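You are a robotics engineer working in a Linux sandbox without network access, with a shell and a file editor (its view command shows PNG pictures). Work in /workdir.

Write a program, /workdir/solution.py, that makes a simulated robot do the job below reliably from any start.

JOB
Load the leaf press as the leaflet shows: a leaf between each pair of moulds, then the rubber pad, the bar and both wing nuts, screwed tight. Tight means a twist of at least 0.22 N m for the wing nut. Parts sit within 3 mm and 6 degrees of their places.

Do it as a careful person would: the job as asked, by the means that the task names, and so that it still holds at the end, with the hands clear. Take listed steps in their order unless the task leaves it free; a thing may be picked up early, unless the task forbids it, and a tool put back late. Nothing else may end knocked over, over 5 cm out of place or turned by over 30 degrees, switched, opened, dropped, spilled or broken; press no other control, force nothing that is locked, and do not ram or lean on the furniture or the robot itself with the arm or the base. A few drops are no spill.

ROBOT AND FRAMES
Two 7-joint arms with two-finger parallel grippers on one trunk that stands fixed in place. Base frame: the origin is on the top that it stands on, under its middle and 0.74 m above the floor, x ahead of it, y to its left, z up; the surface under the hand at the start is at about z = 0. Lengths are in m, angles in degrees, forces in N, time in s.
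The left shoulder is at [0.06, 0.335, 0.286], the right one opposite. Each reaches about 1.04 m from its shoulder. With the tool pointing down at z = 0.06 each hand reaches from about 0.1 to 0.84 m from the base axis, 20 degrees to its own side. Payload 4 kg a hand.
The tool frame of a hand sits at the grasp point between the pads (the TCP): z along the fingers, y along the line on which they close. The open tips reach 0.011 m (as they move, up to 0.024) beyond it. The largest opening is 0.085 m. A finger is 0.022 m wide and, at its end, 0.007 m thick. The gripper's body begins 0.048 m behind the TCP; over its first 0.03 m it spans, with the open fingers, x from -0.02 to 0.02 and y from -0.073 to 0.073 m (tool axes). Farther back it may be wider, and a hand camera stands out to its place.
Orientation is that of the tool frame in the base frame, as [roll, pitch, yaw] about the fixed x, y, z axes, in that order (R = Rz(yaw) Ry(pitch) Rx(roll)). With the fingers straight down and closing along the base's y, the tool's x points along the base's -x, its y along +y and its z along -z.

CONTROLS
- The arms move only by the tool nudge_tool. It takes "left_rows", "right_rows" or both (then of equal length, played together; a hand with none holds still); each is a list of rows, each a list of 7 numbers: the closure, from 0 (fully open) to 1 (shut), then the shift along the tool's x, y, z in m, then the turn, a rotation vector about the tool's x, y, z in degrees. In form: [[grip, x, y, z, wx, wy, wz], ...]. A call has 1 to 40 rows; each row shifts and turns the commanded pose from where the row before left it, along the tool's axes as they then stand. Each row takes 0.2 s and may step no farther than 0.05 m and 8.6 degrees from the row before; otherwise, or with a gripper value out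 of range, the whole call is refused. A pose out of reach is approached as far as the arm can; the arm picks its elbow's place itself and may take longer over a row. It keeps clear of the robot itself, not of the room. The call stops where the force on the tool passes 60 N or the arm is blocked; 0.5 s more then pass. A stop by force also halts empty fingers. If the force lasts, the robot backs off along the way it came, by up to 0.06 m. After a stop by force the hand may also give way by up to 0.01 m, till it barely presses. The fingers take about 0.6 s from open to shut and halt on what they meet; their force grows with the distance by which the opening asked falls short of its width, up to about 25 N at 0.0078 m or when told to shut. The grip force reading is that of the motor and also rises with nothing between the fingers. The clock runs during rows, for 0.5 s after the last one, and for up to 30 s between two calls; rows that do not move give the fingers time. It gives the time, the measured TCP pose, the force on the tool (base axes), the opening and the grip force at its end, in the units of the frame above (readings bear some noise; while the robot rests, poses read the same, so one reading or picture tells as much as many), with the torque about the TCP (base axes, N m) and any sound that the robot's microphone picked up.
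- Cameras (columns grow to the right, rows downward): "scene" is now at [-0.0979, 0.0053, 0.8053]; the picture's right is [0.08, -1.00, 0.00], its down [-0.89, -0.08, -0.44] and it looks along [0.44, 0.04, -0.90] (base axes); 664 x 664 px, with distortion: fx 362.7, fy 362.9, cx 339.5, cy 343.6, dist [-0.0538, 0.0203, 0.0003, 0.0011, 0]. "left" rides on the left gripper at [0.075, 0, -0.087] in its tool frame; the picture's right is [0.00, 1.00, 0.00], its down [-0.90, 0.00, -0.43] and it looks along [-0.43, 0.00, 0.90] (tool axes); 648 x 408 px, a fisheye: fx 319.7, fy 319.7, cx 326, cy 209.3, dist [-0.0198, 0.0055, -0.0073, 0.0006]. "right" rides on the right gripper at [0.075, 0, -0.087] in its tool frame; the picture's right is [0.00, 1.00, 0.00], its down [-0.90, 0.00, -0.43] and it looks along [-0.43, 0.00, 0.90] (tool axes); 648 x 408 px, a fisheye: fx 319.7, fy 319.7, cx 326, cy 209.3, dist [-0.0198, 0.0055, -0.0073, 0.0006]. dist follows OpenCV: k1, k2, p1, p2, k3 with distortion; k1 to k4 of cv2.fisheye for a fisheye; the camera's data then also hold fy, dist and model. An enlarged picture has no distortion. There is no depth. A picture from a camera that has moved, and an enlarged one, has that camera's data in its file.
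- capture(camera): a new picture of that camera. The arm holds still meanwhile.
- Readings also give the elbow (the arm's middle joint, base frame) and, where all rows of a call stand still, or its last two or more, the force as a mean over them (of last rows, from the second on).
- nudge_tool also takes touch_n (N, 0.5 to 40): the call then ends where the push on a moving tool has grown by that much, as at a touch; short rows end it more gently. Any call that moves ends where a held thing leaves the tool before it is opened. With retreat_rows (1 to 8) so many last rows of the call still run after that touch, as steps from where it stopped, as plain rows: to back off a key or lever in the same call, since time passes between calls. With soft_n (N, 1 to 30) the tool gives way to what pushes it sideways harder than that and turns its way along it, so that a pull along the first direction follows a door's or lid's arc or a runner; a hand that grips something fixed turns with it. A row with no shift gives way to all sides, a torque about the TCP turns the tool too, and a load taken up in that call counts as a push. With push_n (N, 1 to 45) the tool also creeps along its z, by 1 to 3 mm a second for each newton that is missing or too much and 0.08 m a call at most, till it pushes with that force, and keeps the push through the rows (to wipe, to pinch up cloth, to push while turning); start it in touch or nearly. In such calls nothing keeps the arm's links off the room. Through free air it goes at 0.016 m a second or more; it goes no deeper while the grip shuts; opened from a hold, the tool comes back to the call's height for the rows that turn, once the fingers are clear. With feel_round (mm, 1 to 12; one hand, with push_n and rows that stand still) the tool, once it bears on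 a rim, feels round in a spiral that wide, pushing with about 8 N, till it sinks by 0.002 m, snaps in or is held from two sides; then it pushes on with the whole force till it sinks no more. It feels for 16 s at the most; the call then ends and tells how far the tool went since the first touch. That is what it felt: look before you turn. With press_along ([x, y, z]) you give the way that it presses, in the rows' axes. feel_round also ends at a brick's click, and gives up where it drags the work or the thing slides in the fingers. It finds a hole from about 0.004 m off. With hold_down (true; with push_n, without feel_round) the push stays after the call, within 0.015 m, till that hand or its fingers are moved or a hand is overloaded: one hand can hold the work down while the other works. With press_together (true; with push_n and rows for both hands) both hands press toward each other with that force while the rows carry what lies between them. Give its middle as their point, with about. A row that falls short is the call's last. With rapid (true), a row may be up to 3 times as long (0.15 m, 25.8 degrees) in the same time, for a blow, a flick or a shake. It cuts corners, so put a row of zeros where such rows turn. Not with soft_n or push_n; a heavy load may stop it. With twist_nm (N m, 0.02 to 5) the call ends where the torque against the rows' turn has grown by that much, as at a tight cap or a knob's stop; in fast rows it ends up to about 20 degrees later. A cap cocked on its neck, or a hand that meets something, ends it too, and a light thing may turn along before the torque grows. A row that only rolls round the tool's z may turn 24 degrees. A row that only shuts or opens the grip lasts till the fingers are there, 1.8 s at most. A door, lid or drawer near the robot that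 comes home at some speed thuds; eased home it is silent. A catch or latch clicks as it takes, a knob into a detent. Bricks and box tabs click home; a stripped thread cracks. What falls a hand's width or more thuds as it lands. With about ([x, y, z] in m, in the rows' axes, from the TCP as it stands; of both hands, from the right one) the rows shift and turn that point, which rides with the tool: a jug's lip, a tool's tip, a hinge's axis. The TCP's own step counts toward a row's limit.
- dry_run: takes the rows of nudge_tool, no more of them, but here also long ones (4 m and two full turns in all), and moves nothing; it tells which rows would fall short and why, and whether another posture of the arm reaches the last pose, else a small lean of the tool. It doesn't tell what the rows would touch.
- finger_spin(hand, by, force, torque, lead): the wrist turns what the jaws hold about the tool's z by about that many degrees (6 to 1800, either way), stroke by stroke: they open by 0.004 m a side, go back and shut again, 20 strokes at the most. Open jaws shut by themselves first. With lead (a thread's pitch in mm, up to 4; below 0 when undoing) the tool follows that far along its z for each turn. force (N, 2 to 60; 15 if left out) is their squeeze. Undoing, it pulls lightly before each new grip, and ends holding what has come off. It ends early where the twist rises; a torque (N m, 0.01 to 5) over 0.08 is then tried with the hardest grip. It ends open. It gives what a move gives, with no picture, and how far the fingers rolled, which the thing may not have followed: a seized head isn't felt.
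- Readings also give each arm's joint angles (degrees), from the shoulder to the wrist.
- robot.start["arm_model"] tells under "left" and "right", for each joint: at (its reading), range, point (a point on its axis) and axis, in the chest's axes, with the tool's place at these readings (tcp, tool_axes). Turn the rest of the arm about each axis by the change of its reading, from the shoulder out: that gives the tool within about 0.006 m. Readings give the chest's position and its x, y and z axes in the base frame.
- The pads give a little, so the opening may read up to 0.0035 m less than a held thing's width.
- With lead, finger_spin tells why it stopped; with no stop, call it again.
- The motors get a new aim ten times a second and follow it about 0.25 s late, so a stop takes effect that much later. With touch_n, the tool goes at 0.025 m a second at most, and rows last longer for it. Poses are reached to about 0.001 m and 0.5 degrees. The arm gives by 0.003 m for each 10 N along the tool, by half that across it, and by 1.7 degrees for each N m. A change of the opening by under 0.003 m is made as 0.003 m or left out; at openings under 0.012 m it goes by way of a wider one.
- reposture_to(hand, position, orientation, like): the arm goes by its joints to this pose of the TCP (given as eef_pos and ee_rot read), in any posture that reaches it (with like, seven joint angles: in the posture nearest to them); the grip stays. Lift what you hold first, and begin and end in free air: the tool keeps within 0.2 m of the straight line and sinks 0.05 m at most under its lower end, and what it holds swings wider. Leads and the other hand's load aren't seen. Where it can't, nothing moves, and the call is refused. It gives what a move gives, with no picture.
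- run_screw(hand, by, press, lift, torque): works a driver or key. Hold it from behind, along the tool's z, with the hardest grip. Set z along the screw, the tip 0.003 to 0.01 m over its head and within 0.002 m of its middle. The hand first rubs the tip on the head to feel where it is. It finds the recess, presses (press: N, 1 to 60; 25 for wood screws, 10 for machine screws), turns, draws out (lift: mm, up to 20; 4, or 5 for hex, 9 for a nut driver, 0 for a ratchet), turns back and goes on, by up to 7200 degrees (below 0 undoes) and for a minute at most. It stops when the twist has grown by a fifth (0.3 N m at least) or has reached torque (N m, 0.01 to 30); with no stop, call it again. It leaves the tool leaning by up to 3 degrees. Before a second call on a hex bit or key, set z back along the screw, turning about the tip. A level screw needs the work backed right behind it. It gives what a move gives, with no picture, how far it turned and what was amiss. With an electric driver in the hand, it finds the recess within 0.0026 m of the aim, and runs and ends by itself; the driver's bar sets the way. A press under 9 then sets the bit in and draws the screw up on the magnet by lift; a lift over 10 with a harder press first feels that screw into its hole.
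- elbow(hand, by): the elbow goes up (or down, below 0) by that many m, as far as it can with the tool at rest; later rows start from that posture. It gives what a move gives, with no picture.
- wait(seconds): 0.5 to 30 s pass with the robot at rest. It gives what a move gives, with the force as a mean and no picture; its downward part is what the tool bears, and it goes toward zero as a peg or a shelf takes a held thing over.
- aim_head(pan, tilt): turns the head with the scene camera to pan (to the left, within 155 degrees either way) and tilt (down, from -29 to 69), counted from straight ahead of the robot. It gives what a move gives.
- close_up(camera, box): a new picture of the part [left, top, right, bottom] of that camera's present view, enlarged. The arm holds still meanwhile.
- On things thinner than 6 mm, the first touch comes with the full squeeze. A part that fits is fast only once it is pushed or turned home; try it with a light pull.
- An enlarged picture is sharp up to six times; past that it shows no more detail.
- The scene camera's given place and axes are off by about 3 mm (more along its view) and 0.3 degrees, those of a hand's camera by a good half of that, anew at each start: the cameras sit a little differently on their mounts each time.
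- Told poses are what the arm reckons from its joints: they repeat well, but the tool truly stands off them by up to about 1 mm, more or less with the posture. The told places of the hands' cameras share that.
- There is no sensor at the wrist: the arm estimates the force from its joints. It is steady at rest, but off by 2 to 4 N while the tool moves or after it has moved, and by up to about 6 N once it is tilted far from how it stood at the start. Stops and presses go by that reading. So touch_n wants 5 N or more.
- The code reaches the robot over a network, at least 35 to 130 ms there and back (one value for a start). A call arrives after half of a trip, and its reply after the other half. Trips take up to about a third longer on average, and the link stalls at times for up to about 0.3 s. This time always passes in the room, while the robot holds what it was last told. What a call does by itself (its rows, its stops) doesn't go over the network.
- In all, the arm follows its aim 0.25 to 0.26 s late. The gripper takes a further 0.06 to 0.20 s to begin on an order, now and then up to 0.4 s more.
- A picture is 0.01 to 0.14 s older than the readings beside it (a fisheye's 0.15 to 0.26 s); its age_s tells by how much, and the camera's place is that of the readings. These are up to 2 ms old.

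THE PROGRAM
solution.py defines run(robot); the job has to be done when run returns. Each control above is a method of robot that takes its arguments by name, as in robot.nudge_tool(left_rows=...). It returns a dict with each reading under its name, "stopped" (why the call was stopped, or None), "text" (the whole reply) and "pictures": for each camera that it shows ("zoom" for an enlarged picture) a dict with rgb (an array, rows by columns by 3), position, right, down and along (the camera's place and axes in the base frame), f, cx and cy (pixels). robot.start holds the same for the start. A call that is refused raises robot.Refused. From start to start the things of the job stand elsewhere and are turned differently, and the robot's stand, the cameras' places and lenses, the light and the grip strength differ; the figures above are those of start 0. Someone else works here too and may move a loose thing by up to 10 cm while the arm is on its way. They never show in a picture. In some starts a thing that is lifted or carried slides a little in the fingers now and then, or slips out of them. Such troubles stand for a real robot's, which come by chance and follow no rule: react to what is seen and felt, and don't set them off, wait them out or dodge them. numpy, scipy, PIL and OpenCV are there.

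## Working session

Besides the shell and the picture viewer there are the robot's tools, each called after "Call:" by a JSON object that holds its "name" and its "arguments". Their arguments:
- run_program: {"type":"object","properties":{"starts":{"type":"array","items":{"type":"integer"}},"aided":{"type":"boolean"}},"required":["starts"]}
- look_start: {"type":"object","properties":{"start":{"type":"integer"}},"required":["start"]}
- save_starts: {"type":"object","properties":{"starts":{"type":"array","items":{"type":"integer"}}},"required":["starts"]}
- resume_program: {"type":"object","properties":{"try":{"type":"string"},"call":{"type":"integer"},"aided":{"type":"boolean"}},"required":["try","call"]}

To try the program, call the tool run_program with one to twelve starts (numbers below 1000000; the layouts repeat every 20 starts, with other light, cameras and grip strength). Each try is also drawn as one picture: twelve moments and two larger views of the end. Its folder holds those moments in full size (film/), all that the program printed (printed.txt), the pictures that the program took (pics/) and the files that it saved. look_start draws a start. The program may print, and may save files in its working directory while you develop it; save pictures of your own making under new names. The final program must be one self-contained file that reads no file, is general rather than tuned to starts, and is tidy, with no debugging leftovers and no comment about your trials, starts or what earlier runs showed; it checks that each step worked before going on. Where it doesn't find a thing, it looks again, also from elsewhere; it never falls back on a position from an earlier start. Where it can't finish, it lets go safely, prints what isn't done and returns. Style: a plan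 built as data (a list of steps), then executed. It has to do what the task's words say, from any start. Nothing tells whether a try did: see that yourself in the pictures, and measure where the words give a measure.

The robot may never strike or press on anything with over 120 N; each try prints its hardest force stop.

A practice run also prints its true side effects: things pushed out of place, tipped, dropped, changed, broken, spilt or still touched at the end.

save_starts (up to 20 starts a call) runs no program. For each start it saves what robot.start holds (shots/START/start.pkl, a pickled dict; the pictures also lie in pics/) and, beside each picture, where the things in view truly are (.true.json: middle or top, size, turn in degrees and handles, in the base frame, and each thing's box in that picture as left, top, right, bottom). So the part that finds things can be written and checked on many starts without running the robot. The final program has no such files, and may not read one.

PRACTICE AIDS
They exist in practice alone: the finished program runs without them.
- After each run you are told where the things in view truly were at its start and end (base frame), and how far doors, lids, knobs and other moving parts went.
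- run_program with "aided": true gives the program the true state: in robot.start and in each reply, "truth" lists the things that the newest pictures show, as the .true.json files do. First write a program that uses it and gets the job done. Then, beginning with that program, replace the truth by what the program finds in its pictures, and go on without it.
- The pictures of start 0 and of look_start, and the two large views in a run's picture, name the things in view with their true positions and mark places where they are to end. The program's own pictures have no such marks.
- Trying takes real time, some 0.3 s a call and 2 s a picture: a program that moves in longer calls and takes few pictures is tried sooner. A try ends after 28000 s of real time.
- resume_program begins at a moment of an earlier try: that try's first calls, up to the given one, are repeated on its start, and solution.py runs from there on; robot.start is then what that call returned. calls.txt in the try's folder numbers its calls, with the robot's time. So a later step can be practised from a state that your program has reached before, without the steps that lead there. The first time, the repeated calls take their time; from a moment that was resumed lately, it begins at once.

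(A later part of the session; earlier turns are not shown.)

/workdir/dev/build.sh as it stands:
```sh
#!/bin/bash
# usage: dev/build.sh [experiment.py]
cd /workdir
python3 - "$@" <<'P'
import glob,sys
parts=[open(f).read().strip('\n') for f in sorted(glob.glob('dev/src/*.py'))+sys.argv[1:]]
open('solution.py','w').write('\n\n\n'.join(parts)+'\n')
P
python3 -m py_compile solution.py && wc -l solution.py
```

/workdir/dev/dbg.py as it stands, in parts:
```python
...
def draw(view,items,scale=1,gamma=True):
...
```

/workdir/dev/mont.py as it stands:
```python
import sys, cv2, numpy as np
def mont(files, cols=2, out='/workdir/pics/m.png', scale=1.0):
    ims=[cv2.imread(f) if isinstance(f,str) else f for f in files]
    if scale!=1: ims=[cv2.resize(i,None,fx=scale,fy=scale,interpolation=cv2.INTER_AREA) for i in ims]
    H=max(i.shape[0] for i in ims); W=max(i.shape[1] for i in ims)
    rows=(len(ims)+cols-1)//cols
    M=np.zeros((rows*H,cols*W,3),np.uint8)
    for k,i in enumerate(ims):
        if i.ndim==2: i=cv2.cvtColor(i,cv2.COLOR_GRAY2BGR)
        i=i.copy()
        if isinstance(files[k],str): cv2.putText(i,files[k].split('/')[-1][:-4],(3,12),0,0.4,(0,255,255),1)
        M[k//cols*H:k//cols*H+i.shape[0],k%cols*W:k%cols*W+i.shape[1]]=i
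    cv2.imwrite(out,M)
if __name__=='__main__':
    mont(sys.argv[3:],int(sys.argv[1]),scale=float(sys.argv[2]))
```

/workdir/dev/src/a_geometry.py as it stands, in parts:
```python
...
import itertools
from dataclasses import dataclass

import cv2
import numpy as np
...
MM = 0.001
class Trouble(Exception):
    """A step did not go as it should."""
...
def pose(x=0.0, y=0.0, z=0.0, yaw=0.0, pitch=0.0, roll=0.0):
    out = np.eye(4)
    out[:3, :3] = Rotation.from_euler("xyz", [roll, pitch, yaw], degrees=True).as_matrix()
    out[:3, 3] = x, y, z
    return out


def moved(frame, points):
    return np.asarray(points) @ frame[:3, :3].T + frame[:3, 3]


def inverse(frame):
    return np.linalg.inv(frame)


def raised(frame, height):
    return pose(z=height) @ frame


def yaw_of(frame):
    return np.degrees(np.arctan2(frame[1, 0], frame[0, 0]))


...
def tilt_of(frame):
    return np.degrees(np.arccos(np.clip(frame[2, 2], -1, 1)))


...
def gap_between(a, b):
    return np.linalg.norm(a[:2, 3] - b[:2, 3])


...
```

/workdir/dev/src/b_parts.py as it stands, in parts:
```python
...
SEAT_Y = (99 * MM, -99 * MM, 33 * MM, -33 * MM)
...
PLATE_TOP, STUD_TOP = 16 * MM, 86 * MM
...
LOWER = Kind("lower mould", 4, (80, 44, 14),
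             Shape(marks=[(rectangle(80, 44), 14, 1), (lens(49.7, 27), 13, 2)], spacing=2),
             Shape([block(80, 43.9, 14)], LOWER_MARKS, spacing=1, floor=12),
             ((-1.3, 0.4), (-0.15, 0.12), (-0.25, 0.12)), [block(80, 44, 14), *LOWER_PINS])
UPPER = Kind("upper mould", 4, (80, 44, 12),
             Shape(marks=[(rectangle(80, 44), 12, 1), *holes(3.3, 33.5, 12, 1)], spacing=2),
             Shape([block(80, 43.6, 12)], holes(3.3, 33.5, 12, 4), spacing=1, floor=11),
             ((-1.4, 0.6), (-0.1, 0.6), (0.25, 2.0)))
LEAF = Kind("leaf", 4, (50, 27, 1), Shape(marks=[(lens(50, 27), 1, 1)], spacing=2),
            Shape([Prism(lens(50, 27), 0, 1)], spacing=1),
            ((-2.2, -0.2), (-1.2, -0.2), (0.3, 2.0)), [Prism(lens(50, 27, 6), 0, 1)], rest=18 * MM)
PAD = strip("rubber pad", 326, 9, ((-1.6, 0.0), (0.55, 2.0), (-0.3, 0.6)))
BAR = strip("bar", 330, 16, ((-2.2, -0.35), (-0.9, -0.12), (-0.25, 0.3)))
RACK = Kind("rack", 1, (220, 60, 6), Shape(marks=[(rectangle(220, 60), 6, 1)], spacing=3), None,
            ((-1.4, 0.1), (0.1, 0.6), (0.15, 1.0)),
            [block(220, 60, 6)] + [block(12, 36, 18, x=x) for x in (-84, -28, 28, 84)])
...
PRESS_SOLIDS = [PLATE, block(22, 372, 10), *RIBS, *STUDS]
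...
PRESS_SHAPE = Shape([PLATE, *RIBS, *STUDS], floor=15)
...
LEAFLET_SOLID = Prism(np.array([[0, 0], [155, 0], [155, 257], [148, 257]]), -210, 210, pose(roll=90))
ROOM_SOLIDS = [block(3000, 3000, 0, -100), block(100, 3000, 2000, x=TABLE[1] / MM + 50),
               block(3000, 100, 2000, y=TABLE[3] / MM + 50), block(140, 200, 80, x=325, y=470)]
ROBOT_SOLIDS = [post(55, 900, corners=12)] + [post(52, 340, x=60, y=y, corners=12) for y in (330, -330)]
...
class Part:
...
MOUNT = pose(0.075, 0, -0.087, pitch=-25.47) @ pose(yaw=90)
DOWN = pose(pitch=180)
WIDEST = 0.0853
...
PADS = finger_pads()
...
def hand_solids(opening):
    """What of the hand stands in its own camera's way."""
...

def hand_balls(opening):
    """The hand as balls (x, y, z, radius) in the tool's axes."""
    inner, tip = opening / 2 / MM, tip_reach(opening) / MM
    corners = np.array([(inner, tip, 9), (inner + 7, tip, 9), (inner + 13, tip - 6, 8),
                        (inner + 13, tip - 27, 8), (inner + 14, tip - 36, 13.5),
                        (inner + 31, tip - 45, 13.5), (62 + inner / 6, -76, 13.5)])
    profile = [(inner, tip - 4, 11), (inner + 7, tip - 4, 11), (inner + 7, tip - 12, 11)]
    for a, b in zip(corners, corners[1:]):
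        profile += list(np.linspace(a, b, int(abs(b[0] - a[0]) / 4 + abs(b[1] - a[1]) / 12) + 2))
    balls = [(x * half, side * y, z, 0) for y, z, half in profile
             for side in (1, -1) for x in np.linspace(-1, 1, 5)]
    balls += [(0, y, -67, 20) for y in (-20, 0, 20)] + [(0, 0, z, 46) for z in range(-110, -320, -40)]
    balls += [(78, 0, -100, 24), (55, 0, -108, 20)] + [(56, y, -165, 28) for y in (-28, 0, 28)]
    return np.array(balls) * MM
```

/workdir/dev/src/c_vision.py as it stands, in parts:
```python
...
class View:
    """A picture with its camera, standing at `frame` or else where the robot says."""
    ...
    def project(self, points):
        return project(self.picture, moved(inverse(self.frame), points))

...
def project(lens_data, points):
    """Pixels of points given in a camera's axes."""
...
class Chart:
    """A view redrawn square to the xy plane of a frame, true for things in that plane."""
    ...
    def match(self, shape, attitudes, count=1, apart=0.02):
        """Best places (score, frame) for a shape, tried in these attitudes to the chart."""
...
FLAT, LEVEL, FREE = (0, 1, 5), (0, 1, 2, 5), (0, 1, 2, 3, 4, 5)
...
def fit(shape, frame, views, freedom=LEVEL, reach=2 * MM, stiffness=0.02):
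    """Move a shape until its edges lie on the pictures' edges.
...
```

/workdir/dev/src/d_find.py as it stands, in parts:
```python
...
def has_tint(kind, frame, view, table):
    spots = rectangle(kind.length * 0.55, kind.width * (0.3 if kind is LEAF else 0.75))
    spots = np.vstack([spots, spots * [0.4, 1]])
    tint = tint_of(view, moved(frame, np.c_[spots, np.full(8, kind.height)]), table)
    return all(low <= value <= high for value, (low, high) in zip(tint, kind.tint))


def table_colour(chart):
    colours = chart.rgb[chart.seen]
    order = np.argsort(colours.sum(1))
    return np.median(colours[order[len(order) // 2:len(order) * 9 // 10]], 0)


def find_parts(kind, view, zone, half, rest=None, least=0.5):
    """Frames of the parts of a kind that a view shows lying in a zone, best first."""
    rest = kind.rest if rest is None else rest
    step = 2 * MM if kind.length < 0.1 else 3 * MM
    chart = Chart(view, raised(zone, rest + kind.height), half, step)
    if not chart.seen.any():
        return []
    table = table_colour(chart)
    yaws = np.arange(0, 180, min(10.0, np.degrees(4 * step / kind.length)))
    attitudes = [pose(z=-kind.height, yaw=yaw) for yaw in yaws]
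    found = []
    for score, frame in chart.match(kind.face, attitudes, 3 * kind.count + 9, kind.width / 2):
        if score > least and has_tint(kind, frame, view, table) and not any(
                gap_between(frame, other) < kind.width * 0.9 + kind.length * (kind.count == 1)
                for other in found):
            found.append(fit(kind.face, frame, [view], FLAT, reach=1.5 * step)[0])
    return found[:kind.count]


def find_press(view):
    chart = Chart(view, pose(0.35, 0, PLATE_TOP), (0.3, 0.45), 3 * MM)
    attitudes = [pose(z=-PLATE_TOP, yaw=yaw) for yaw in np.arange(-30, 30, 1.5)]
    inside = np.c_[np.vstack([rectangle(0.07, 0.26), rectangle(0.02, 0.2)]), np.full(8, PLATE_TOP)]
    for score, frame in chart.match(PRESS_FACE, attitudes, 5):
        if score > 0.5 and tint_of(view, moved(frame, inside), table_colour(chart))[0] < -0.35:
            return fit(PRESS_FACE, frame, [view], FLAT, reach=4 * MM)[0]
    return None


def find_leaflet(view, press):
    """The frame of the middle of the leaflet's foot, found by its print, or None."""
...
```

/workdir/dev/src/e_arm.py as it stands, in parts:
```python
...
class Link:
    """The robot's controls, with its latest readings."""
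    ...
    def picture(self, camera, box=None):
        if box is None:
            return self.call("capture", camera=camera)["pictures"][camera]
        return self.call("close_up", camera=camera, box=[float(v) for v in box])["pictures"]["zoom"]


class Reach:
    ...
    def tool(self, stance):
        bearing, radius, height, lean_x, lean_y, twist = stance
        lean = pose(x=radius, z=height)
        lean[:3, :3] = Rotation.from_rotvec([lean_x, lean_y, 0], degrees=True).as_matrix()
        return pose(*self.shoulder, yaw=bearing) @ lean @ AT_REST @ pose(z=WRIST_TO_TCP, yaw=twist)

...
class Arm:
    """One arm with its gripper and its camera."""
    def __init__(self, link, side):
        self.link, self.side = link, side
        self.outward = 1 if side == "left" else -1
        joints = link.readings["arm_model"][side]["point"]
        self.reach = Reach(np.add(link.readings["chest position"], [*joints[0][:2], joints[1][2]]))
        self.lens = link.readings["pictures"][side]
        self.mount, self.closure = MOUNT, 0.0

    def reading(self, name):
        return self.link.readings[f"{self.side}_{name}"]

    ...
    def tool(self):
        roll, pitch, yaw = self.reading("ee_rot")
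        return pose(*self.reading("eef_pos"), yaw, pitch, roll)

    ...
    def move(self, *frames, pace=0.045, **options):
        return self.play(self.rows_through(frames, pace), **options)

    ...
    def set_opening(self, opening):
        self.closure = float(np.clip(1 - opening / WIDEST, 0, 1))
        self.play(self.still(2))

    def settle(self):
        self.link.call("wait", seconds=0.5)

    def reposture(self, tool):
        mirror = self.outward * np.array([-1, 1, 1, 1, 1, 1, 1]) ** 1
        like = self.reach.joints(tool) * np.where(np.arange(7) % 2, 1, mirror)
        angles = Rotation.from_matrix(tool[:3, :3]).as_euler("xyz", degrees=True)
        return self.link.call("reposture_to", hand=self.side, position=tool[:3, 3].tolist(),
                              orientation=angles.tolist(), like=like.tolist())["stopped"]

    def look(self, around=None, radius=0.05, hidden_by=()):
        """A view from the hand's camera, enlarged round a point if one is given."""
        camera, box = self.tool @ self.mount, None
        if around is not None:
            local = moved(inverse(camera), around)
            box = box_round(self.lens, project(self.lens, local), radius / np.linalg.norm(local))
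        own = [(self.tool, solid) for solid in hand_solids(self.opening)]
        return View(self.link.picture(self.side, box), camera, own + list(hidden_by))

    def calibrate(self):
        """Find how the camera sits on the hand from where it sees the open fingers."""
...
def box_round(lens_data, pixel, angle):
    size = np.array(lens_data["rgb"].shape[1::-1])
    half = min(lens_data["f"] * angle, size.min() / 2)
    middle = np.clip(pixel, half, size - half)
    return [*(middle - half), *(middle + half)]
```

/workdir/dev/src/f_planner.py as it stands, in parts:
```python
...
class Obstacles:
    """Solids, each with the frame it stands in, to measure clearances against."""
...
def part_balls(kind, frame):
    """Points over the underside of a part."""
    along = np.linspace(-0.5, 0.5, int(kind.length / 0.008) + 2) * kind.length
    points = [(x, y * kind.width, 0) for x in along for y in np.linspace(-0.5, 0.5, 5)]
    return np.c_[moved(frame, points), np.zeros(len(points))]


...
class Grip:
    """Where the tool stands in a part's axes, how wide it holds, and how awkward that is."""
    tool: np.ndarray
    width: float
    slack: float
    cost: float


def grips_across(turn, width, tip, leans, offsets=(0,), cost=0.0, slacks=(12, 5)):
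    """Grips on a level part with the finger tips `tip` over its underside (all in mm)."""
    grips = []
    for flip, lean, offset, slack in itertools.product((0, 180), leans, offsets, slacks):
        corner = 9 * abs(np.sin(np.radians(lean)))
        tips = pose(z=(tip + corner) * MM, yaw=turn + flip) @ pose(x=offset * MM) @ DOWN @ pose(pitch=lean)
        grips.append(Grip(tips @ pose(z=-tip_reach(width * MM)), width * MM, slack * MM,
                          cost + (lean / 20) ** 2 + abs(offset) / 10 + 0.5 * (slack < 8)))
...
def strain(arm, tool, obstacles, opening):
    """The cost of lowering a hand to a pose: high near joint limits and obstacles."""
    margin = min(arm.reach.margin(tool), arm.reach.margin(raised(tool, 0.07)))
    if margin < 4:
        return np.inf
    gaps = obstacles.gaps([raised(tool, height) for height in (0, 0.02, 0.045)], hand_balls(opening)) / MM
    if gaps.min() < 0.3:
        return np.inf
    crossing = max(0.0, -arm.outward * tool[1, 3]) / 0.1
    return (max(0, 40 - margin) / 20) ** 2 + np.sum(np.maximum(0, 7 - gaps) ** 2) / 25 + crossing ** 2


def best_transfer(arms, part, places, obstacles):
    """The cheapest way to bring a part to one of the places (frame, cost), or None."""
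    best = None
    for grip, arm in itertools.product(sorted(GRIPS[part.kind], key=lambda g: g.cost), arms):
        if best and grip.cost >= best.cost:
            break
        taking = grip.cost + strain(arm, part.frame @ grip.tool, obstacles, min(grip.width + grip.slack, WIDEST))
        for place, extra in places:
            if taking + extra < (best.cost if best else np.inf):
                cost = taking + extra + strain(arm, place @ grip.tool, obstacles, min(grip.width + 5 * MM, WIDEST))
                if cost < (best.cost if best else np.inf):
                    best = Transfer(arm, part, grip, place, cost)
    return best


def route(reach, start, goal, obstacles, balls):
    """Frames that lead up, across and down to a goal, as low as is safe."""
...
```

```bash
cd /workdir && python3 - <<'E'
f='dev/src/f_planner.py'; s=open(f).read()
s=s.replace('''    crossing = max(0.0, -arm.outward * tool[1, 3]) / 0.1
    return (max(0, 40 - margin) / 20) ** 2 + np.sum(np.maximum(0, 7 - gaps) ** 2) / 25 + crossing ** 2
''','''    return (max(0, 40 - margin) / 20) ** 2 + np.sum(np.maximum(0, 7 - gaps) ** 2) / 25
''')
s=s.replace('''        taking = grip.cost + strain(arm, part.frame @ grip.tool, obstacles, min(grip.width + grip.slack, WIDEST))
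''','''        crossing = max(0.0, -arm.outward * part.frame[1, 3]) / 0.04
        taking = grip.cost + crossing ** 2 + strain(arm, part.frame @ grip.tool, obstacles, grip.opening)
''').replace("obstacles, min(grip.width + 5 * MM, WIDEST))","obstacles, grip.release)")
s=s.replace('''    slack: float
    cost: float
''','''    slack: float
    cost: float

    @property
    def opening(self):
        return min(self.width + self.slack, WIDEST)

    @property
    def release(self):
        return min(self.width + 5 * MM, WIDEST)
''')
open(f,'w').write(s)
f='dev/src/b_parts.py'; s=open(f).read()
s=s.replace("def hand_balls(opening):","@lru_cache(maxsize=64)\ndef hand_balls(opening):")
open(f,'w').write(s)
f='dev/src/a_geometry.py'; s=open(f).read()
s=s.replace("from dataclasses import dataclass\n","from dataclasses import dataclass\nfrom functools import lru_cache\n")
open(f,'w').write(s)
f='dev/src/d_find.py'; s=open(f).read()
a=s.index("def find_parts"); b=s.index("def find_press")
s=s[:a]+'''def find_parts(kind, view, zone, half, rest=None, least=0.45):
    """The parts of a kind that a view shows lying in a zone, as (score, frame)."""
    rest = kind.rest if rest is None else rest
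    step = 2 * MM if kind.length < 0.1 else 3 * MM
    chart = Chart(view, raised(zone, rest + kind.height), half, step)
    if not chart.seen.any():
        return []
    table = table_colour(chart)
    yaws = np.arange(0, 180, min(10.0, np.degrees(4 * step / kind.length)))
    attitudes = [pose(z=-kind.height, yaw=yaw) for yaw in yaws]
    hits = [(score, frame) for score, frame in chart.match(kind.face, attitudes, 3 * kind.count + 9, kind.width / 2)
            if score > least and has_tint(kind, frame, view, table)]
    return [(score, fit(kind.face, frame, [view], FLAT, reach=1.5 * step)[0])
            for score, frame in distinct(kind, hits)]


def distinct(kind, hits):
    """The best of these (score, frame) that do not overlap."""
    kept = []
    for score, frame in sorted(hits, key=lambda hit: -hit[0]):
        if all(gap_between(frame, other) > kind.width * 0.9 for _, other in kept):
            kept.append((score, frame))
    return kept[:kind.count]


'''+s[b:]
open(f,'w').write(s)
E
cat > dev/src/g_bench.py <<'E'
# ---------------------------------------------------------------- knowing the bench

class Bench:
    """The robot at its bench: what lies where, and how to move and look round it."""

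    def __init__(self, robot):
        self.link = Link(robot)
        self.arms = [Arm(self.link, side) for side in ("left", "right")]
        self.press = self.leaflet = None
        self.loose, self.placed = [], []

    def parts(self, kind):
        return [part for part in self.loose if part.kind is kind]

    def solids(self, but=None):
        fixed = [(self.press, solid) for solid in PRESS_SOLIDS + ROOM_SOLIDS]
        fixed += [(np.eye(4), solid) for solid in ROBOT_SOLIDS] + [(self.leaflet, LEAFLET_SOLID)]
        return fixed + [solid for part in self.loose + self.placed if part is not but for solid in part.solids]

    def stack_solids(self, but=None):
        return [solid for part in self.placed if part is not but for solid in part.solids]

    def other(self, arm):
        return self.arms[arm is self.arms[0]]

    # Moving

    def travel(self, arm, goal, load=None, alone=True):
        """Take a hand, with the part that it holds in its axes, to a pose in free air."""
        if alone:
            self.park(self.other(arm))
        balls = hand_balls(round(max(arm.opening, WIDEST * (1 - arm.closure)), 3))
        if load is not None:
            balls = np.vstack([balls, part_balls(load.kind, load.frame)])
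        if arm.move(*route(arm.reach, arm.tool, goal, Obstacles(self.solids()), balls)):
            raise Trouble(f"the {arm.side} hand was stopped on its way")
        arm.settle()
        if np.linalg.norm(arm.tool[:3, 3] - goal[:3, 3]) > 0.01:
            raise Trouble(f"the {arm.side} hand fell short")

    def park(self, arm):
        if np.linalg.norm(arm.tool[:3, 3] - arm.parking[:3, 3]) > 0.02:
            arm.closure = 0.0
            self.travel(arm, arm.parking, alone=False)
            if abs(arm.reading("joint angles")[2]) > 10:
                arm.reposture(arm.parking)
                arm.settle()

    # Looking

    def get_ready(self):
        for arm in self.arms:
            arm.reposture(arm.parking)
            arm.settle()
            arm.calibrate()
        for pan, tilt in ((0, 62), (25, 55), (-25, 55)):
            self.link.call("aim_head", pan=pan, tilt=tilt)
            scene = View(self.link.picture("scene"))
            self.press = find_press(scene)
            self.leaflet = None if self.press is None else find_leaflet(scene, self.press)
            if self.leaflet is not None:
                break
        else:
            raise Trouble("the press and its leaflet are not to be seen")
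        arm = self.arms[int(self.press[1, 3] < 0)]
        self.travel(arm, arm.viewpoint(self.press[:3, 3], 0.32, 180))
        view = arm.look()
        for reach in (10 * MM, 5 * MM, 2 * MM):
            self.press, support = fit(PRESS_SHAPE, self.press, [view], FLAT, reach, stiffness=0.001)
        print("press", fmt(self.press), support)
        self.survey()

    def survey(self):
        """Find all loose parts anew, with the arms out of the way."""
        for arm in self.arms:
            self.park(arm)
        scene = View(self.link.picture("scene"))
        leaflet = find_leaflet(scene, self.press)
        self.leaflet = self.leaflet if leaflet is None else leaflet
        sightings = []
        for arm in self.arms:
            zone = self.press @ pose(y=arm.outward * 0.28)
            box = box_round(scene.picture, scene.project(zone[:3, 3]), 0.37)
            sightings += [(View(self.link.picture("scene", box)), zone), (arm.look(), zone)]
        self.loose = []
        for kind in (LOWER, UPPER, LEAF, RACK, PAD, BAR):
            views = [(scene, self.press)] if kind in (PAD, BAR) else sightings
            hits = [hit for view, zone in views for hit in find_parts(kind, view, zone, (0.3, 0.34))
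                    if not self.is_placed(kind, hit[1])]
            missing = kind.count - sum(part.kind is kind for part in self.placed)
            self.loose += [Part(kind, frame) for _, frame in distinct(kind, hits)[:missing]]
            print(kind.name, [fmt(p.frame) for p in self.parts(kind)])

    def is_placed(self, kind, frame):
        return any(part.kind is kind and gap_between(part.frame, frame) < 0.03 for part in self.placed)

    def anchor(self, view, hidden_by=()):
        """Where the press stands as this view has it, which cancels the arm's own error."""
        view.hidden_by += self.stack_solids() + list(hidden_by)
        frame, support = fit(PRESS_SHAPE, self.press, [view], LEVEL, 2.5 * MM)
        print("  anchor", fmt(inverse(self.press) @ frame), "%.2f" % support)
        return frame
E
cat > dev/src/h_steps.py <<'E'
# ---------------------------------------------------------------- taking and putting down

@dataclass(eq=False)
class Hold:
    """A part in a hand. Its frame is in the tool's axes."""
    arm: Arm
    kind: Kind
    frame: np.ndarray
    grip: Grip

    @property
    def part(self):
        return Part(self.kind, self.arm.tool @ self.frame)

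    def tool_for(self, place):
        return place @ inverse(self.frame)

    def check(self):
        if self.arm.opening < self.grip.width - 4 * MM or self.arm.reading("grip_force") < 8:
            raise Trouble(f"the {self.kind.name} is not in the fingers")

    def measure(self, view):
        """See how the part sits in the fingers now."""
        self.check()
        frame, support = fit(self.kind.shape, self.part.frame, [view], FREE, 2.5 * MM)
        print("  in hand", fmt(inverse(self.part.frame) @ frame), "%.2f" % support)
        if support < 0.6:
            raise Trouble(f"the {self.kind.name} has slid in the fingers")
        self.frame = inverse(self.arm.tool) @ frame

    def let_go(self):
        arm = self.arm
        arm.set_opening(self.grip.release)
        arm.move(raised(arm.tool, 0.02), pace=0.007)
        arm.move(raised(arm.tool, 0.04))
        arm.settle()


def choose(bench, parts, places):
    transfers = [best_transfer(bench.arms, part, places, Obstacles(bench.solids(but=part))) for part in parts]
    if not any(transfers):
        raise Trouble("no part of that kind is found where it can be gripped")
    return min(filter(None, transfers), key=lambda transfer: transfer.cost)


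def fetch(bench, kind, places):
    """Pick up a part for one of the places; returns the hold and the place that suits it."""
    transfer = choose(bench, bench.parts(kind), places)
    arm, part, grip = transfer.arm, transfer.part, transfer.grip
    print(" ", arm.side, "grip %.0f lean %.0f cost %.1f" % (grip.width / MM, tilt_of(grip.tool @ DOWN), transfer.cost))
    arm.closure = 1 - grip.opening / WIDEST
    bench.travel(arm, raised(transfer.pick, 0.06 if kind.length < 0.1 else 0.12))
    view = arm.look(part.frame[:3, 3], 0.07) if kind.length < 0.1 else arm.look()
    old = part.frame
    for reach in (10 * MM, 3 * MM):
        part.frame, support = fit(kind.shape, part.frame, [view], FLAT, reach, stiffness=0.002)
    print("  sighted", fmt(inverse(old) @ part.frame), "%.2f" % support)
    if support < 0.65:
        raise Trouble(f"the {kind.name} is no longer where it was")
    arm.move(raised(transfer.pick, 0.035))
    arm.move(raised(transfer.pick, 0.03))
    if arm.move(transfer.pick, pace=0.004, touch_n=8):
        raise Trouble(f"the fingers met something on the way to the {kind.name}")
    arm.set_opening(grip.width - 0.012)
    hold = Hold(arm, kind, inverse(arm.tool) @ part.frame, grip)
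    hold.frame[1, 3] = 0
    hold.check()
    bench.loose.remove(part)
    arm.move(raised(arm.tool, 0.035), pace=0.012)
    hold.check()
    return hold, transfer.place


def lower(arm, goal, free):
    """Go down to a pose and a little beyond, gently once within `free` of it.

    Returns by how much the hand was held up above it.
    """
    for _ in range(2):
        arm.move(raised(goal, free), pace=0.015)
        arm.settle()
    stopped = arm.move(raised(goal, -3 * MM), pace=1.2 * MM, touch_n=9)
    print("  lowered", bool(stopped), (arm.tool - goal)[:3, 3] / MM, arm.reading("ft_force"))
    return arm.tool[2, 3] - goal[2, 3]


def either_way(frame):
    return [(frame @ pose(yaw=flip), 0.0) for flip in (0, 180)]


def confirm(bench, kind, place, view, freedom=FREE):
    frame, support = fit(kind.shape, place, [view], freedom, 3 * MM)
    error = inverse(place) @ frame
    print("  placed", fmt(error), "%.2f" % support)
    bench.placed.append(Part(kind, pose(*frame[:2, 3], place[2, 3], yaw_of(frame))))


def below(bench, kind, place):
    return min((part for part in bench.placed if part.kind is kind), key=lambda p: gap_between(p.frame, place))


def seat_lower_mould(bench, spot):
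    hold, place = fetch(bench, LOWER, either_way(bench.press @ spot))
    arm, spot = hold.arm, inverse(bench.press) @ place
    bench.travel(arm, raised(hold.tool_for(place), 0.045), hold)
    view = arm.look(raised(place, 0.03)[:3, 3], 0.085)
    hold.measure(view)
    place = bench.anchor(view, hold.part.solids) @ spot
    place[2, 3] = PLATE_TOP
    lower(arm, hold.tool_for(place), 0.008)
    hold.let_go()
    confirm(bench, LOWER, place, arm.look(place[:3, 3], 0.075))


def sight_mould(view, mould, hold, hidden=()):
    view.hidden_by += hold.part.solids + list(hidden)
    frame, support = fit(LOWER.shape, mould.frame, [view], FLAT, 2.5 * MM)
    print("  mould", fmt(inverse(mould.frame) @ frame), "%.2f" % support)
    return frame


def lay_leaf(bench, spot):
    mould = below(bench, LOWER, bench.press @ spot)
    places = [(frame @ pose(z=0.0195 + 0.016 * abs(np.sin(np.radians(roll))), roll=roll), abs(roll) / 10)
              for frame, _ in either_way(mould.frame) for roll in (0, 4, -4, 7, -7)]
    hold, place = fetch(bench, LEAF, places)
    arm, spot = hold.arm, inverse(mould.frame) @ place
    bench.travel(arm, raised(hold.tool_for(place), 0.04), hold)
    view = arm.look(raised(place, 0.02)[:3, 3], 0.065)
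    hold.measure(view)
    seen = sight_mould(view, mould, hold)
    goal = hold.tool_for(seen @ spot)
    for _ in range(2):
        arm.move(raised(goal, 0.006), pace=0.015)
        arm.settle()
    stopped = arm.move(goal, pace=1.5 * MM, touch_n=6)
    print("  lowered", bool(stopped), (arm.tool - goal)[:3, 3] / MM, arm.reading("ft_force"))
    hold.let_go()
    confirm(bench, LEAF, raised(seen, 0.0125), arm.look(place[:3, 3], 0.06), FLAT)


def cap_with_upper_mould(bench, spot):
    mould = below(bench, LOWER, bench.press @ spot)
    hold, place = fetch(bench, UPPER, either_way(raised(mould.frame, LOWER.height)))
    arm, spot = hold.arm, inverse(mould.frame) @ place
    bench.travel(arm, raised(hold.tool_for(place), 0.06), hold)
    view = arm.look(raised(place, 0.035)[:3, 3], 0.085)
    hold.measure(view)
    place = sight_mould(view, mould, hold) @ spot
    lower(arm, hold.tool_for(place), 0.012)
    hold.let_go()
    confirm(bench, UPPER, place, arm.look(place[:3, 3], 0.075))
E
python3 - <<'E'
f='/workdir/dev/src/e_arm.py'; s=open(f).read()
s=s.replace('''        self.mount, self.closure = MOUNT, 0.0
''','''        self.mount, self.closure = MOUNT, 0.0
        self.parking = self.reach.tool([min(0, 10 * self.outward), 0.42, 0.36, 0, 0, 0])
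''').replace("np.array([-1, 1, 1, 1, 1, 1, 1]) ** 1","np.array([-1, 1, 1, 1, 1, 1, 1])")
s=s.replace('''    def look(self''','''    def viewpoint(self, point, distance, yaw, lean=0.0):
        """The tool's pose from which the camera looks at a point from this far."""
        attitude = pose(yaw=yaw) @ DOWN @ pose(pitch=lean)
        return pose(*(point - moved(attitude @ self.mount, [0, 0, distance]))) @ attitude

    def look(self''')
open(f,'w').write(s)
E
cat > dev/rec.py <<'E'
import pickle, traceback
np.set_printoptions(precision=2,suppress=True,linewidth=170)
def fmt(F): return '[%.1f %.1f %.1f | %.1f t%.1f]'%(*(F[:3,3]*1000),yaw_of(F),tilt_of(F))
class Recorder:
    def __init__(s,robot):
        s.robot=robot; s.start=robot.start; s.Refused=robot.Refused; s.n=0; s.f=open('rec.pkl','wb'); s.dump(dict(robot.start))
    def dump(s,o): pickle.dump(o,s.f); s.f.flush()
    def __getattr__(s,name):
        def call(**k):
            s.n+=1
            try: o=getattr(s.robot,name)(**k)
            except s.Refused as e: s.dump((name,k,str(e))); raise
            s.dump((name,k,dict(o))); return o
        return call
_print=print; _out=[]; REC=[None]
def print(*a):
    with open('log.txt','a') as f: _print('%3d'%(REC[0].n if REC[0] else 0),*a,file=f)
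_run=run
def run(robot):
    REC[0]=Recorder(robot)
    try: _run(REC[0])
    except Exception: print(traceback.format_exc()); _print(traceback.format_exc()[-300:])
E
cat > dev/x3.py <<'E'
def run(robot):
    bench=Bench(robot); bench.get_ready()
    for act in (seat_lower_mould,lay_leaf,cap_with_upper_mould):
        for y in SEAT_Y:
            print(act.__name__,y)
            act(bench,pose(0,y,PLATE_TOP))
            pickle.dump(([a.mount for a in bench.arms],bench.press,bench.leaflet,[(p.kind.name,p.frame) for p in bench.loose],[(p.kind.name,p.frame) for p in bench.placed]),open('state.pkl','wb'))
    for a in bench.arms: bench.park(a)
E
dev/build.sh dev/x3.py dev/rec.py
```

```text
1181 solution.py
```

Call:
{"name": "run_program", "arguments": {"starts": [10,8]}}

```text
start 10: the program ran to its end; ended at 445 s after 281 calls; force stops 0; side effects: none; picture: runs/008_start10/film.png
truly, at the start (base frame, m): lower mould middle [0.256, 0.266, 0.011], turned -41.0 degrees; leaf blank middle [0.478, 0.403, 0.019], turned -97.0 degrees; upper mould middle [0.276, -0.211, 0.006], turned -118.0 degrees; lower mould middle [0.17, 0.364, 0.011], turned -89.0 degrees; leaf blank middle [0.471, 0.348, 0.019], turned -97.0 degrees; upper mould middle [0.263, -0.345, 0.006], turned -115.0 degrees; lower mould middle [0.358, 0.258, 0.011], turned -87.0 degrees; leaf blank middle [0.463, 0.292, 0.019], turned -97.0 degrees; upper mould middle [0.38, -0.226, 0.006], turned -86.0 degrees; lower mould middle [0.346, 0.369, 0.011], turned -77.0 degrees; leaf blank middle [0.456, 0.236, 0.019], turned -97.0 degrees; upper mould middle [0.347, -0.357, 0.006], turned 1.0 degrees; rubber pad middle [0.186, 0.024, 0.005], turned -71.0 degrees; press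 bar middle [0.46, -0.02, 0.008], turned -81.0 degrees; wing nut middle [0.461, -0.247, 0.01], turned -57.0 degrees; wing nut middle [0.542, -0.303, 0.012], turned 3.0 degrees
truly, at the end (base frame, m): lower mould middle [0.338, 0.058, 0.027], turned -90.0 degrees; leaf blank middle [0.337, -0.015, 0.031], turned -89.0 degrees; upper mould middle [0.337, 0.057, 0.036], turned 90.0 degrees; lower mould middle [0.337, -0.007, 0.029], turned 90.0 degrees; leaf blank middle [0.338, 0.058, 0.029], turned -92.0 degrees; upper mould middle [0.337, -0.007, 0.039], turned -90.0 degrees; lower mould middle [0.338, 0.126, 0.029], turned -90.0 degrees; leaf blank middle [0.338, -0.075, 0.029], turned -90.0 degrees; upper mould middle [0.338, 0.129, 0.045], turned 90.0 degrees; lower mould middle [0.338, -0.075, 0.027], turned -89.0 degrees; leaf blank middle [0.338, 0.124, 0.031], turned -90.0 degrees; upper mould middle [0.338, -0.075, 0.036], turned -89.0 degrees; rubber pad middle [0.186, 0.024, 0.005], turned -71.0 degrees; press bar middle [0.46, -0.02, 0.008], turned -81.0 degrees; wing nut middle [0.461, -0.247, 0.01], turned -57.0 degrees; wing nut middle [0.542, -0.303, 0.012], turned 3.0 degrees

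start 8: the program ran to its end; ended at 311 s after 196 calls; force stops 0; side effects: none; picture: runs/008_start8/film.png
truly, at the start (base frame, m): lower mould middle [0.226, 0.278, 0.011], turned -81.0 degrees; leaf blank middle [0.432, 0.361, 0.019], turned -89.0 degrees; upper mould middle [0.176, -0.196, 0.006], turned -108.0 degrees; lower mould middle [0.163, 0.395, 0.011], turned -116.0 degrees; leaf blank middle [0.433, 0.305, 0.019], turned -89.0 degrees; upper mould middle [0.208, -0.345, 0.006], turned -101.0 degrees; lower mould middle [0.342, 0.288, 0.011], turned -93.0 degrees; leaf blank middle [0.434, 0.249, 0.019], turned -89.0 degrees; upper mould middle [0.322, -0.218, 0.006], turned 145.0 degrees; lower mould middle [0.284, 0.377, 0.011], turned -58.0 degrees; leaf blank middle [0.435, 0.193, 0.019], turned -89.0 degrees; upper mould middle [0.34, -0.323, 0.006], turned -102.0 degrees; rubber pad middle [0.185, 0.041, 0.005], turned -91.0 degrees; press bar middle [0.41, -0.016, 0.008], turned -92.0 degrees; wing nut middle [0.501, -0.258, 0.012], turned -47.0 degrees; wing nut middle [0.464, -0.347, 0.012], turned 31.0 degrees
truly, at the end (base frame, m): lower mould middle [0.289, 0.057, 0.027], turned -90.0 degrees; leaf blank middle [0.287, -0.01, 0.029], turned 90.0 degrees; upper mould middle [0.176, -0.196, 0.006], turned -108.0 degrees; lower mould middle [0.288, -0.009, 0.027], turned -90.0 degrees; leaf blank middle [0.289, 0.058, 0.029], turned -90.0 degrees; upper mould middle [0.208, -0.345, 0.006], turned -101.0 degrees; lower mould middle [0.288, 0.123, 0.027], turned -90.0 degrees; leaf blank middle [0.288, -0.075, 0.029], turned 90.0 degrees; upper mould middle [0.252, -0.277, 0.006], turned 145.0 degrees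; lower mould middle [0.289, -0.075, 0.027], turned 90.0 degrees; leaf blank middle [0.287, 0.121, 0.03], turned 90.0 degrees; upper mould middle [0.34, -0.323, 0.006], turned -102.0 degrees; rubber pad middle [0.185, 0.041, 0.005], turned -91.0 degrees; press bar middle [0.41, -0.016, 0.008], turned -92.0 degrees; wing nut middle [0.501, -0.258, 0.012], turned -47.0 degrees; wing nut middle [0.464, -0.347, 0.012], turned 31.0 degrees
either_way(raised(mould.frame, LOWER.height)))
                  ~~~~~^^^^^^^^^^^^^^^^^^^^^^^^^^^^^^^^^^^^^^^^^^^^^^^^^^^^^^^^^^^^^
  File "solution.py", line 1054, in fetch
    raise Trouble(f"the {kind.name} is no longer where it was")
<run_path>.Trouble: the upper mould is no longer where it was
```

```bash
cd /workdir && cut -c1-170 runs/008_start10/log.txt; grep -v "in hand\|sighted\|mould \[" runs/008_start8/log.txt | cut -c1-170 | head -50
```

```text
 11 press [337.8 25.8 0.0 | 0.3 t0.0] 0.6784256193138166
 18 lower mould ['[360.2 259.2 0.0 | 3.1 t0.0]', '[171.7 363.8 0.0 | 0.8 t0.0]', '[258.5 266.2 0.0 | 49.1 t0.0]', '[347.1 369.3 0.0 | 12.6 t0.0]']
 18 upper mould ['[259.1 -343.6 0.0 | 155.2 t0.0]', '[343.3 -355.6 0.0 | 90.9 t0.0]', '[376.9 -224.4 0.0 | 4.0 t0.0]', '[272.9 -208.9 0.0 | 152.3 t0.0]']
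 18 leaf ['[454.7 240.2 18.0 | 173.6 t0.0]', '[462.1 296.8 18.0 | 169.9 t0.0]', '[470.1 352.4 18.0 | 171.8 t0.0]', '[477.5 408.1 18.0 | 173.2 t0.0]']
 18 rack ['[469.2 321.1 0.0 | 82.8 t0.0]']
 18 rubber pad ['[182.3 26.7 0.0 | 109.3 t0.0]']
 18 bar ['[458.6 -16.5 0.0 | 98.6 t0.0]']
 18 seat_lower_mould 0.099
 18   left grip 80 lean 0 cost 1.4
 21   sighted [-1.5 -0.7 0.0 | 0.0 t0.0] 0.90
 29   in hand [0.1 0.6 -0.3 | 0.0 t0.3] 0.94
 29   anchor [0.8 0.1 -0.1 | -0.1 t0.0] 0.64
 34   lowered True [-0.14  0.37  3.43] [0.0, 0.2, 2.0]
 39   placed [-0.0 2.1 2.4 | 0.0 t5.6] 0.96
 39 seat_lower_mould -0.099
 39   left grip 80 lean 0 cost 1.8
 42   sighted [-1.1 -0.1 0.0 | 0.0 t0.0] 0.90
 50   in hand [0.1 0.2 -0.1 | 0.0 t0.4] 0.95
 50   anchor [-0.1 -2.0 0.1 | -0.0 t0.0] 0.83
 55   lowered True [-0.57  0.01 -0.07] [0.1, -0.4, 2.3]
 60   placed [-0.1 0.2 0.4 | 0.3 t0.1] 0.96
 60 seat_lower_mould 0.033
 60   left grip 44 lean 24 cost 4.0
 63   sighted [-2.1 1.6 0.0 | -0.0 t0.0] 0.91
 71   in hand [-0.2 0.2 0.4 | 0.0 t0.4] 0.92
 71   anchor [-1.4 -0.5 -1.1 | -0.4 t0.0] 0.53
 76   lowered True [ 1.   -0.52  0.35] [1.8, -0.3, 0.1]
 81   placed [1.0 -0.2 0.1 | 0.0 t0.2] 0.93
 81 seat_lower_mould -0.033
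 81   left grip 44 lean 34 cost 5.3
 84   sighted [-2.3 0.3 0.0 | 0.2 t0.0] 0.88
 93   in hand [-0.2 0.3 0.2 | -0.0 t0.5] 0.91
 93   anchor [0.1 -0.3 0.5 | -0.6 t0.0] 0.43
 98   lowered True [0.38 0.07 4.22] [0.5, -0.8, 2.1]
103   placed [0.4 -0.7 2.5 | -0.1 t5.3] 0.92
103 lay_leaf 0.099
103   left grip 27 lean 12 cost 3.2
106   sighted [-1.4 3.3 0.0 | -1.1 t0.0] 0.93
114   in hand [0.6 -0.1 -0.3 | 0.0 t0.9] 0.95
114   mould [-1.4 -1.3 0.0 | -0.0 t0.0] 0.69
119   lowered False [-0.4  -0.25  0.19] [1.5, -0.3, 0.4]
124   placed [1.6 -1.3 0.0 | -0.1 t0.0] 0.59
124 lay_leaf -0.099
124   left grip 27 lean 12 cost 3.3
127   sighted [-1.8 4.6 0.0 | 2.9 t0.0] 0.96
135   in hand [0.8 -0.1 -1.1 | -0.1 t1.1] 0.99
135   mould [-0.6 -0.1 0.0 | 0.0 t0.0] 0.94
140   lowered False [-0.52 -0.35 -0.27] [1.1, -0.2, 1.1]
145   placed [0.3 -0.1 0.0 | -0.3 t0.0] 0.98
145 lay_leaf 0.033
145   left grip 27 lean 0 cost 1.0
148   sighted [-0.7 4.7 0.0 | 0.9 t0.0] 0.94
156   in hand [0.5 -0.1 -0.8 | 0.2 t0.8] 0.98
156   mould [-0.2 -0.3 0.0 | 0.1 t0.0] 0.94
161   lowered False [-0.26 -0.   -0.46] [0.7, -0.1, 1.8]
166   placed [0.6 0.5 0.0 | -0.7 t0.0] 0.97
166 lay_leaf -0.033
166   left grip 27 lean 0 cost 1.0
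169   sighted [-0.7 4.7 0.0 | -0.6 t0.0] 0.94
177   in hand [0.6 -0.1 -0.8 | 0.2 t0.9] 0.97
177   mould [0.4 0.3 0.0 | 0.2 t0.0] 0.85
182   lowered False [-0.44 -0.81  1.12] [1.1, 1.8, 5.5]
187   placed [0.4 0.4 0.0 | 0.0 t0.0] 0.61
187 cap_with_upper_mould 0.099
187   right grip 80 lean 0 cost 0.9
194   sighted [3.0 -1.4 0.0 | -0.1 t0.0] 0.97
202   in hand [0.0 0.3 0.5 | 0.0 t0.4] 0.95
202   mould [0.3 -0.9 0.0 | -0.2 t0.0] 0.42
207   lowered True [-0.46  0.37 10.37] [-0.9, 0.8, -2.4]
212   placed [0.6 -1.1 10.3 | 0.1 t16.3] 0.96
212 cap_with_upper_mould -0.099
212   right grip 80 lean 12 cost 1.2
215   sighted [-1.6 -3.1 0.0 | -0.1 t0.0] 0.94
223   in hand [0.1 -0.5 0.8 | -0.2 t0.7] 0.92
223   mould [0.0 -0.1 0.0 | -0.3 t0.0] 0.89
228   lowered True [-0.11  0.53  1.03] [-2.2, 0.2, -0.5]
233   placed [-0.3 -1.9 3.2 | 0.0 t1.2] 0.78
233 cap_with_upper_mould 0.033
233   right grip 44 lean 12 cost 1.7
236   sighted [-3.5 0.1 0.0 | 0.0 t0.0] 0.96
245   in hand [-0.8 -0.0 1.1 | -0.0 t0.7] 0.86
245   mould [-0.1 -0.4 0.0 | -0.1 t0.0] 0.95
250   lowered True [-0.59 -0.53  1.04] [-1.0, 0.7, -1.0]
255   placed [-0.6 -0.3 1.3 | -0.1 t1.0] 0.93
255 cap_with_upper_mould -0.033
255   right grip 44 lean 24 cost 2.5
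259   sighted [-3.8 -0.5 0.0 | 0.0 t0.0] 0.95
267   in hand [0.0 -0.1 0.7 | -0.0 t0.3] 0.96
267   mould [1.0 0.8 0.0 | 0.2 t0.0] 0.62
272   lowered True [-0.03  0.3   4.76] [-2.0, -0.6, 0.3]
277   placed [0.5 -0.6 2.0 | 0.2 t4.1] 0.98
 11 press [287.7 24.1 0.0 | 0.0 t0.0] 0.8022645488074419
 18 leaf ['[433.6 197.9 18.0 | -1.6 t0.0]', '[433.7 253.6 18.0 | 1.3 t0.0]', '[433.0 310.0 18.0 | -1.2 t0.0]', '[432.3 365.5 18.0 | 2.0 t0.0]']
 18 rack ['[431.2 280.8 0.0 | 91.1 t0.0]']
 18 rubber pad ['[185.7 47.4 0.0 | 88.8 t0.0]']
 18 bar ['[404.7 -8.6 0.0 | 86.9 t0.0]']
 18 seat_lower_mould 0.099
 18   left grip 80 lean 12 cost 2.0
 29   anchor [0.2 0.2 0.2 | -0.0 t0.0] 0.90
 34   lowered True [ 0.39 -0.43  0.41] [-1.4, 1.5, 1.9]
 39   placed [-0.1 0.3 0.1 | 0.4 t0.1] 0.97
 39 seat_lower_mould -0.099
 39   left grip 44 lean 12 cost 3.8
 51   anchor [0.1 0.4 0.1 | 0.2 t0.0] 0.79
 56   lowered True [ 0.48 -0.69  0.25] [-3.5, -0.3, 1.3]
 61   placed [-0.2 0.3 0.1 | -0.2 t0.3] 0.97
 61 seat_lower_mould 0.033
 61   left grip 44 lean 24 cost 3.6
 72   anchor [-0.1 -0.1 0.2 | -0.1 t0.0] 0.73
 77   lowered False [ 0.2  -0.11  0.2 ] [-3.9, -0.1, 6.5]
 82   placed [0.8 0.4 -0.3 | -0.1 t0.3] 0.95
 82 seat_lower_mould -0.033
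 82   left grip 44 lean 34 cost 6.5
 93   anchor [0.0 -0.3 0.3 | -0.0 t0.0] 0.74
 98   lowered True [-0.3  0.2  0.2] [-5.3, -0.3, 2.7]
103   placed [0.4 0.3 -0.2 | 0.1 t0.2] 0.90
103 lay_leaf 0.099
103   left grip 27 lean 0 cost 2.6
120   lowered False [-0.68 -0.3   0.24] [-1.3, 0.1, 0.0]
125   placed [1.6 1.3 0.0 | 0.9 t0.0] 0.59
125 lay_leaf -0.099
125   left grip 27 lean 0 cost 2.6
142   lowered False [ 0.26 -0.32 -0.12] [-2.1, 2.5, 1.2]
147   placed [-0.1 0.0 0.0 | 0.2 t0.0] 0.99
147 lay_leaf 0.033
147   left grip 27 lean 0 cost 1.0
163   lowered False [-0.4   0.74 -0.36] [-0.7, 3.4, 1.3]
168   placed [0.8 0.8 0.0 | 1.5 t0.0] 0.96
168 lay_leaf -0.033
168   left grip 27 lean 0 cost 1.0
184   lowered False [ 0.2  -0.29  0.23] [-2.4, 0.1, 0.8]
189   placed [0.8 0.7 0.0 | 0.6 t0.0] 0.70
189 cap_with_upper_mould 0.099
189   right grip 80 lean 12 cost 1.2
196 Traceback (most recent call last):
  File "solution.py", line 1180, in run
    try: _run(REC[0])
         ~~~~^^^^^^^^
  File "solution.py", line 1155, in run
    act(bench,pose(0,y,PLATE_TOP))
    ~~~^^^^^^^^^^^^^^^^^^^^^^^^^^^
```

```bash
cd /workdir && cat >> dev/dbg.py <<'E'
class Rec:
    def __init__(s,run):
        s.calls=[]; f=open(f'/workdir/runs/{run}/rec.pkl','rb')
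        try:
            while True: s.calls.append(pickle.load(f))
        except EOFError: pass
        s.start=s.calls[0]; s.M={}
        for i,c in enumerate(s.calls[1:],1):
            if c[0]=='close_up' and c[1]['box']==[166,200,486,400] and c[1]['camera'] not in s.M:
                v=View(c[2]['pictures']['zoom'],MOUNT); p,_=fit(PADS,np.eye(4),[v],(0,1,2),reach=5*MM,stiffness=0.001); p,_=fit(PADS,p,[v],(0,1,2)); s.M[c[1]['camera']]=inverse(p)@MOUNT
    def state(s,n):
        st=dict(s.start)
        for c in s.calls[1:n+1]:
            if isinstance(c[2],dict): st.update(c[2])
        return st
    def pics(s): return [i for i,c in enumerate(s.calls) if i and c[0] in('capture','close_up')]
    def tool(s,n,h): return tool(s.state(n),h)
    def view(s,n):
        n=max(i for i in s.pics() if i<=n); name,k,o=s.calls[n]; h=k['camera']; p=o['pictures']['zoom' if name=='close_up' else h]
        if h=='scene': return View(p)
        st=s.state(n); T=tool(st,h); v=View(p,T@s.M.get(h,MOUNT),[(T,x) for x in hand_solids(st[h+'_opening'])]); v.tool=T; return v
E
cat > /tmp/b.py <<'E'
exec(open('/workdir/dev/dbg.py').read())
A,B=Rec('008_start10'),Rec('008_start8')
P=pose(0.3378,0.0244,0,0.1)
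mont([draw(A.view(n),[(PRESS_SHAPE,P)]) for n in (29,71,93)]+[draw(B.view(n),[]) for n in (125,189)]+[draw(A.view(233),[])],3,scale=0.85)
E
python3 /tmp/b.py
```

```text
(no output)
```

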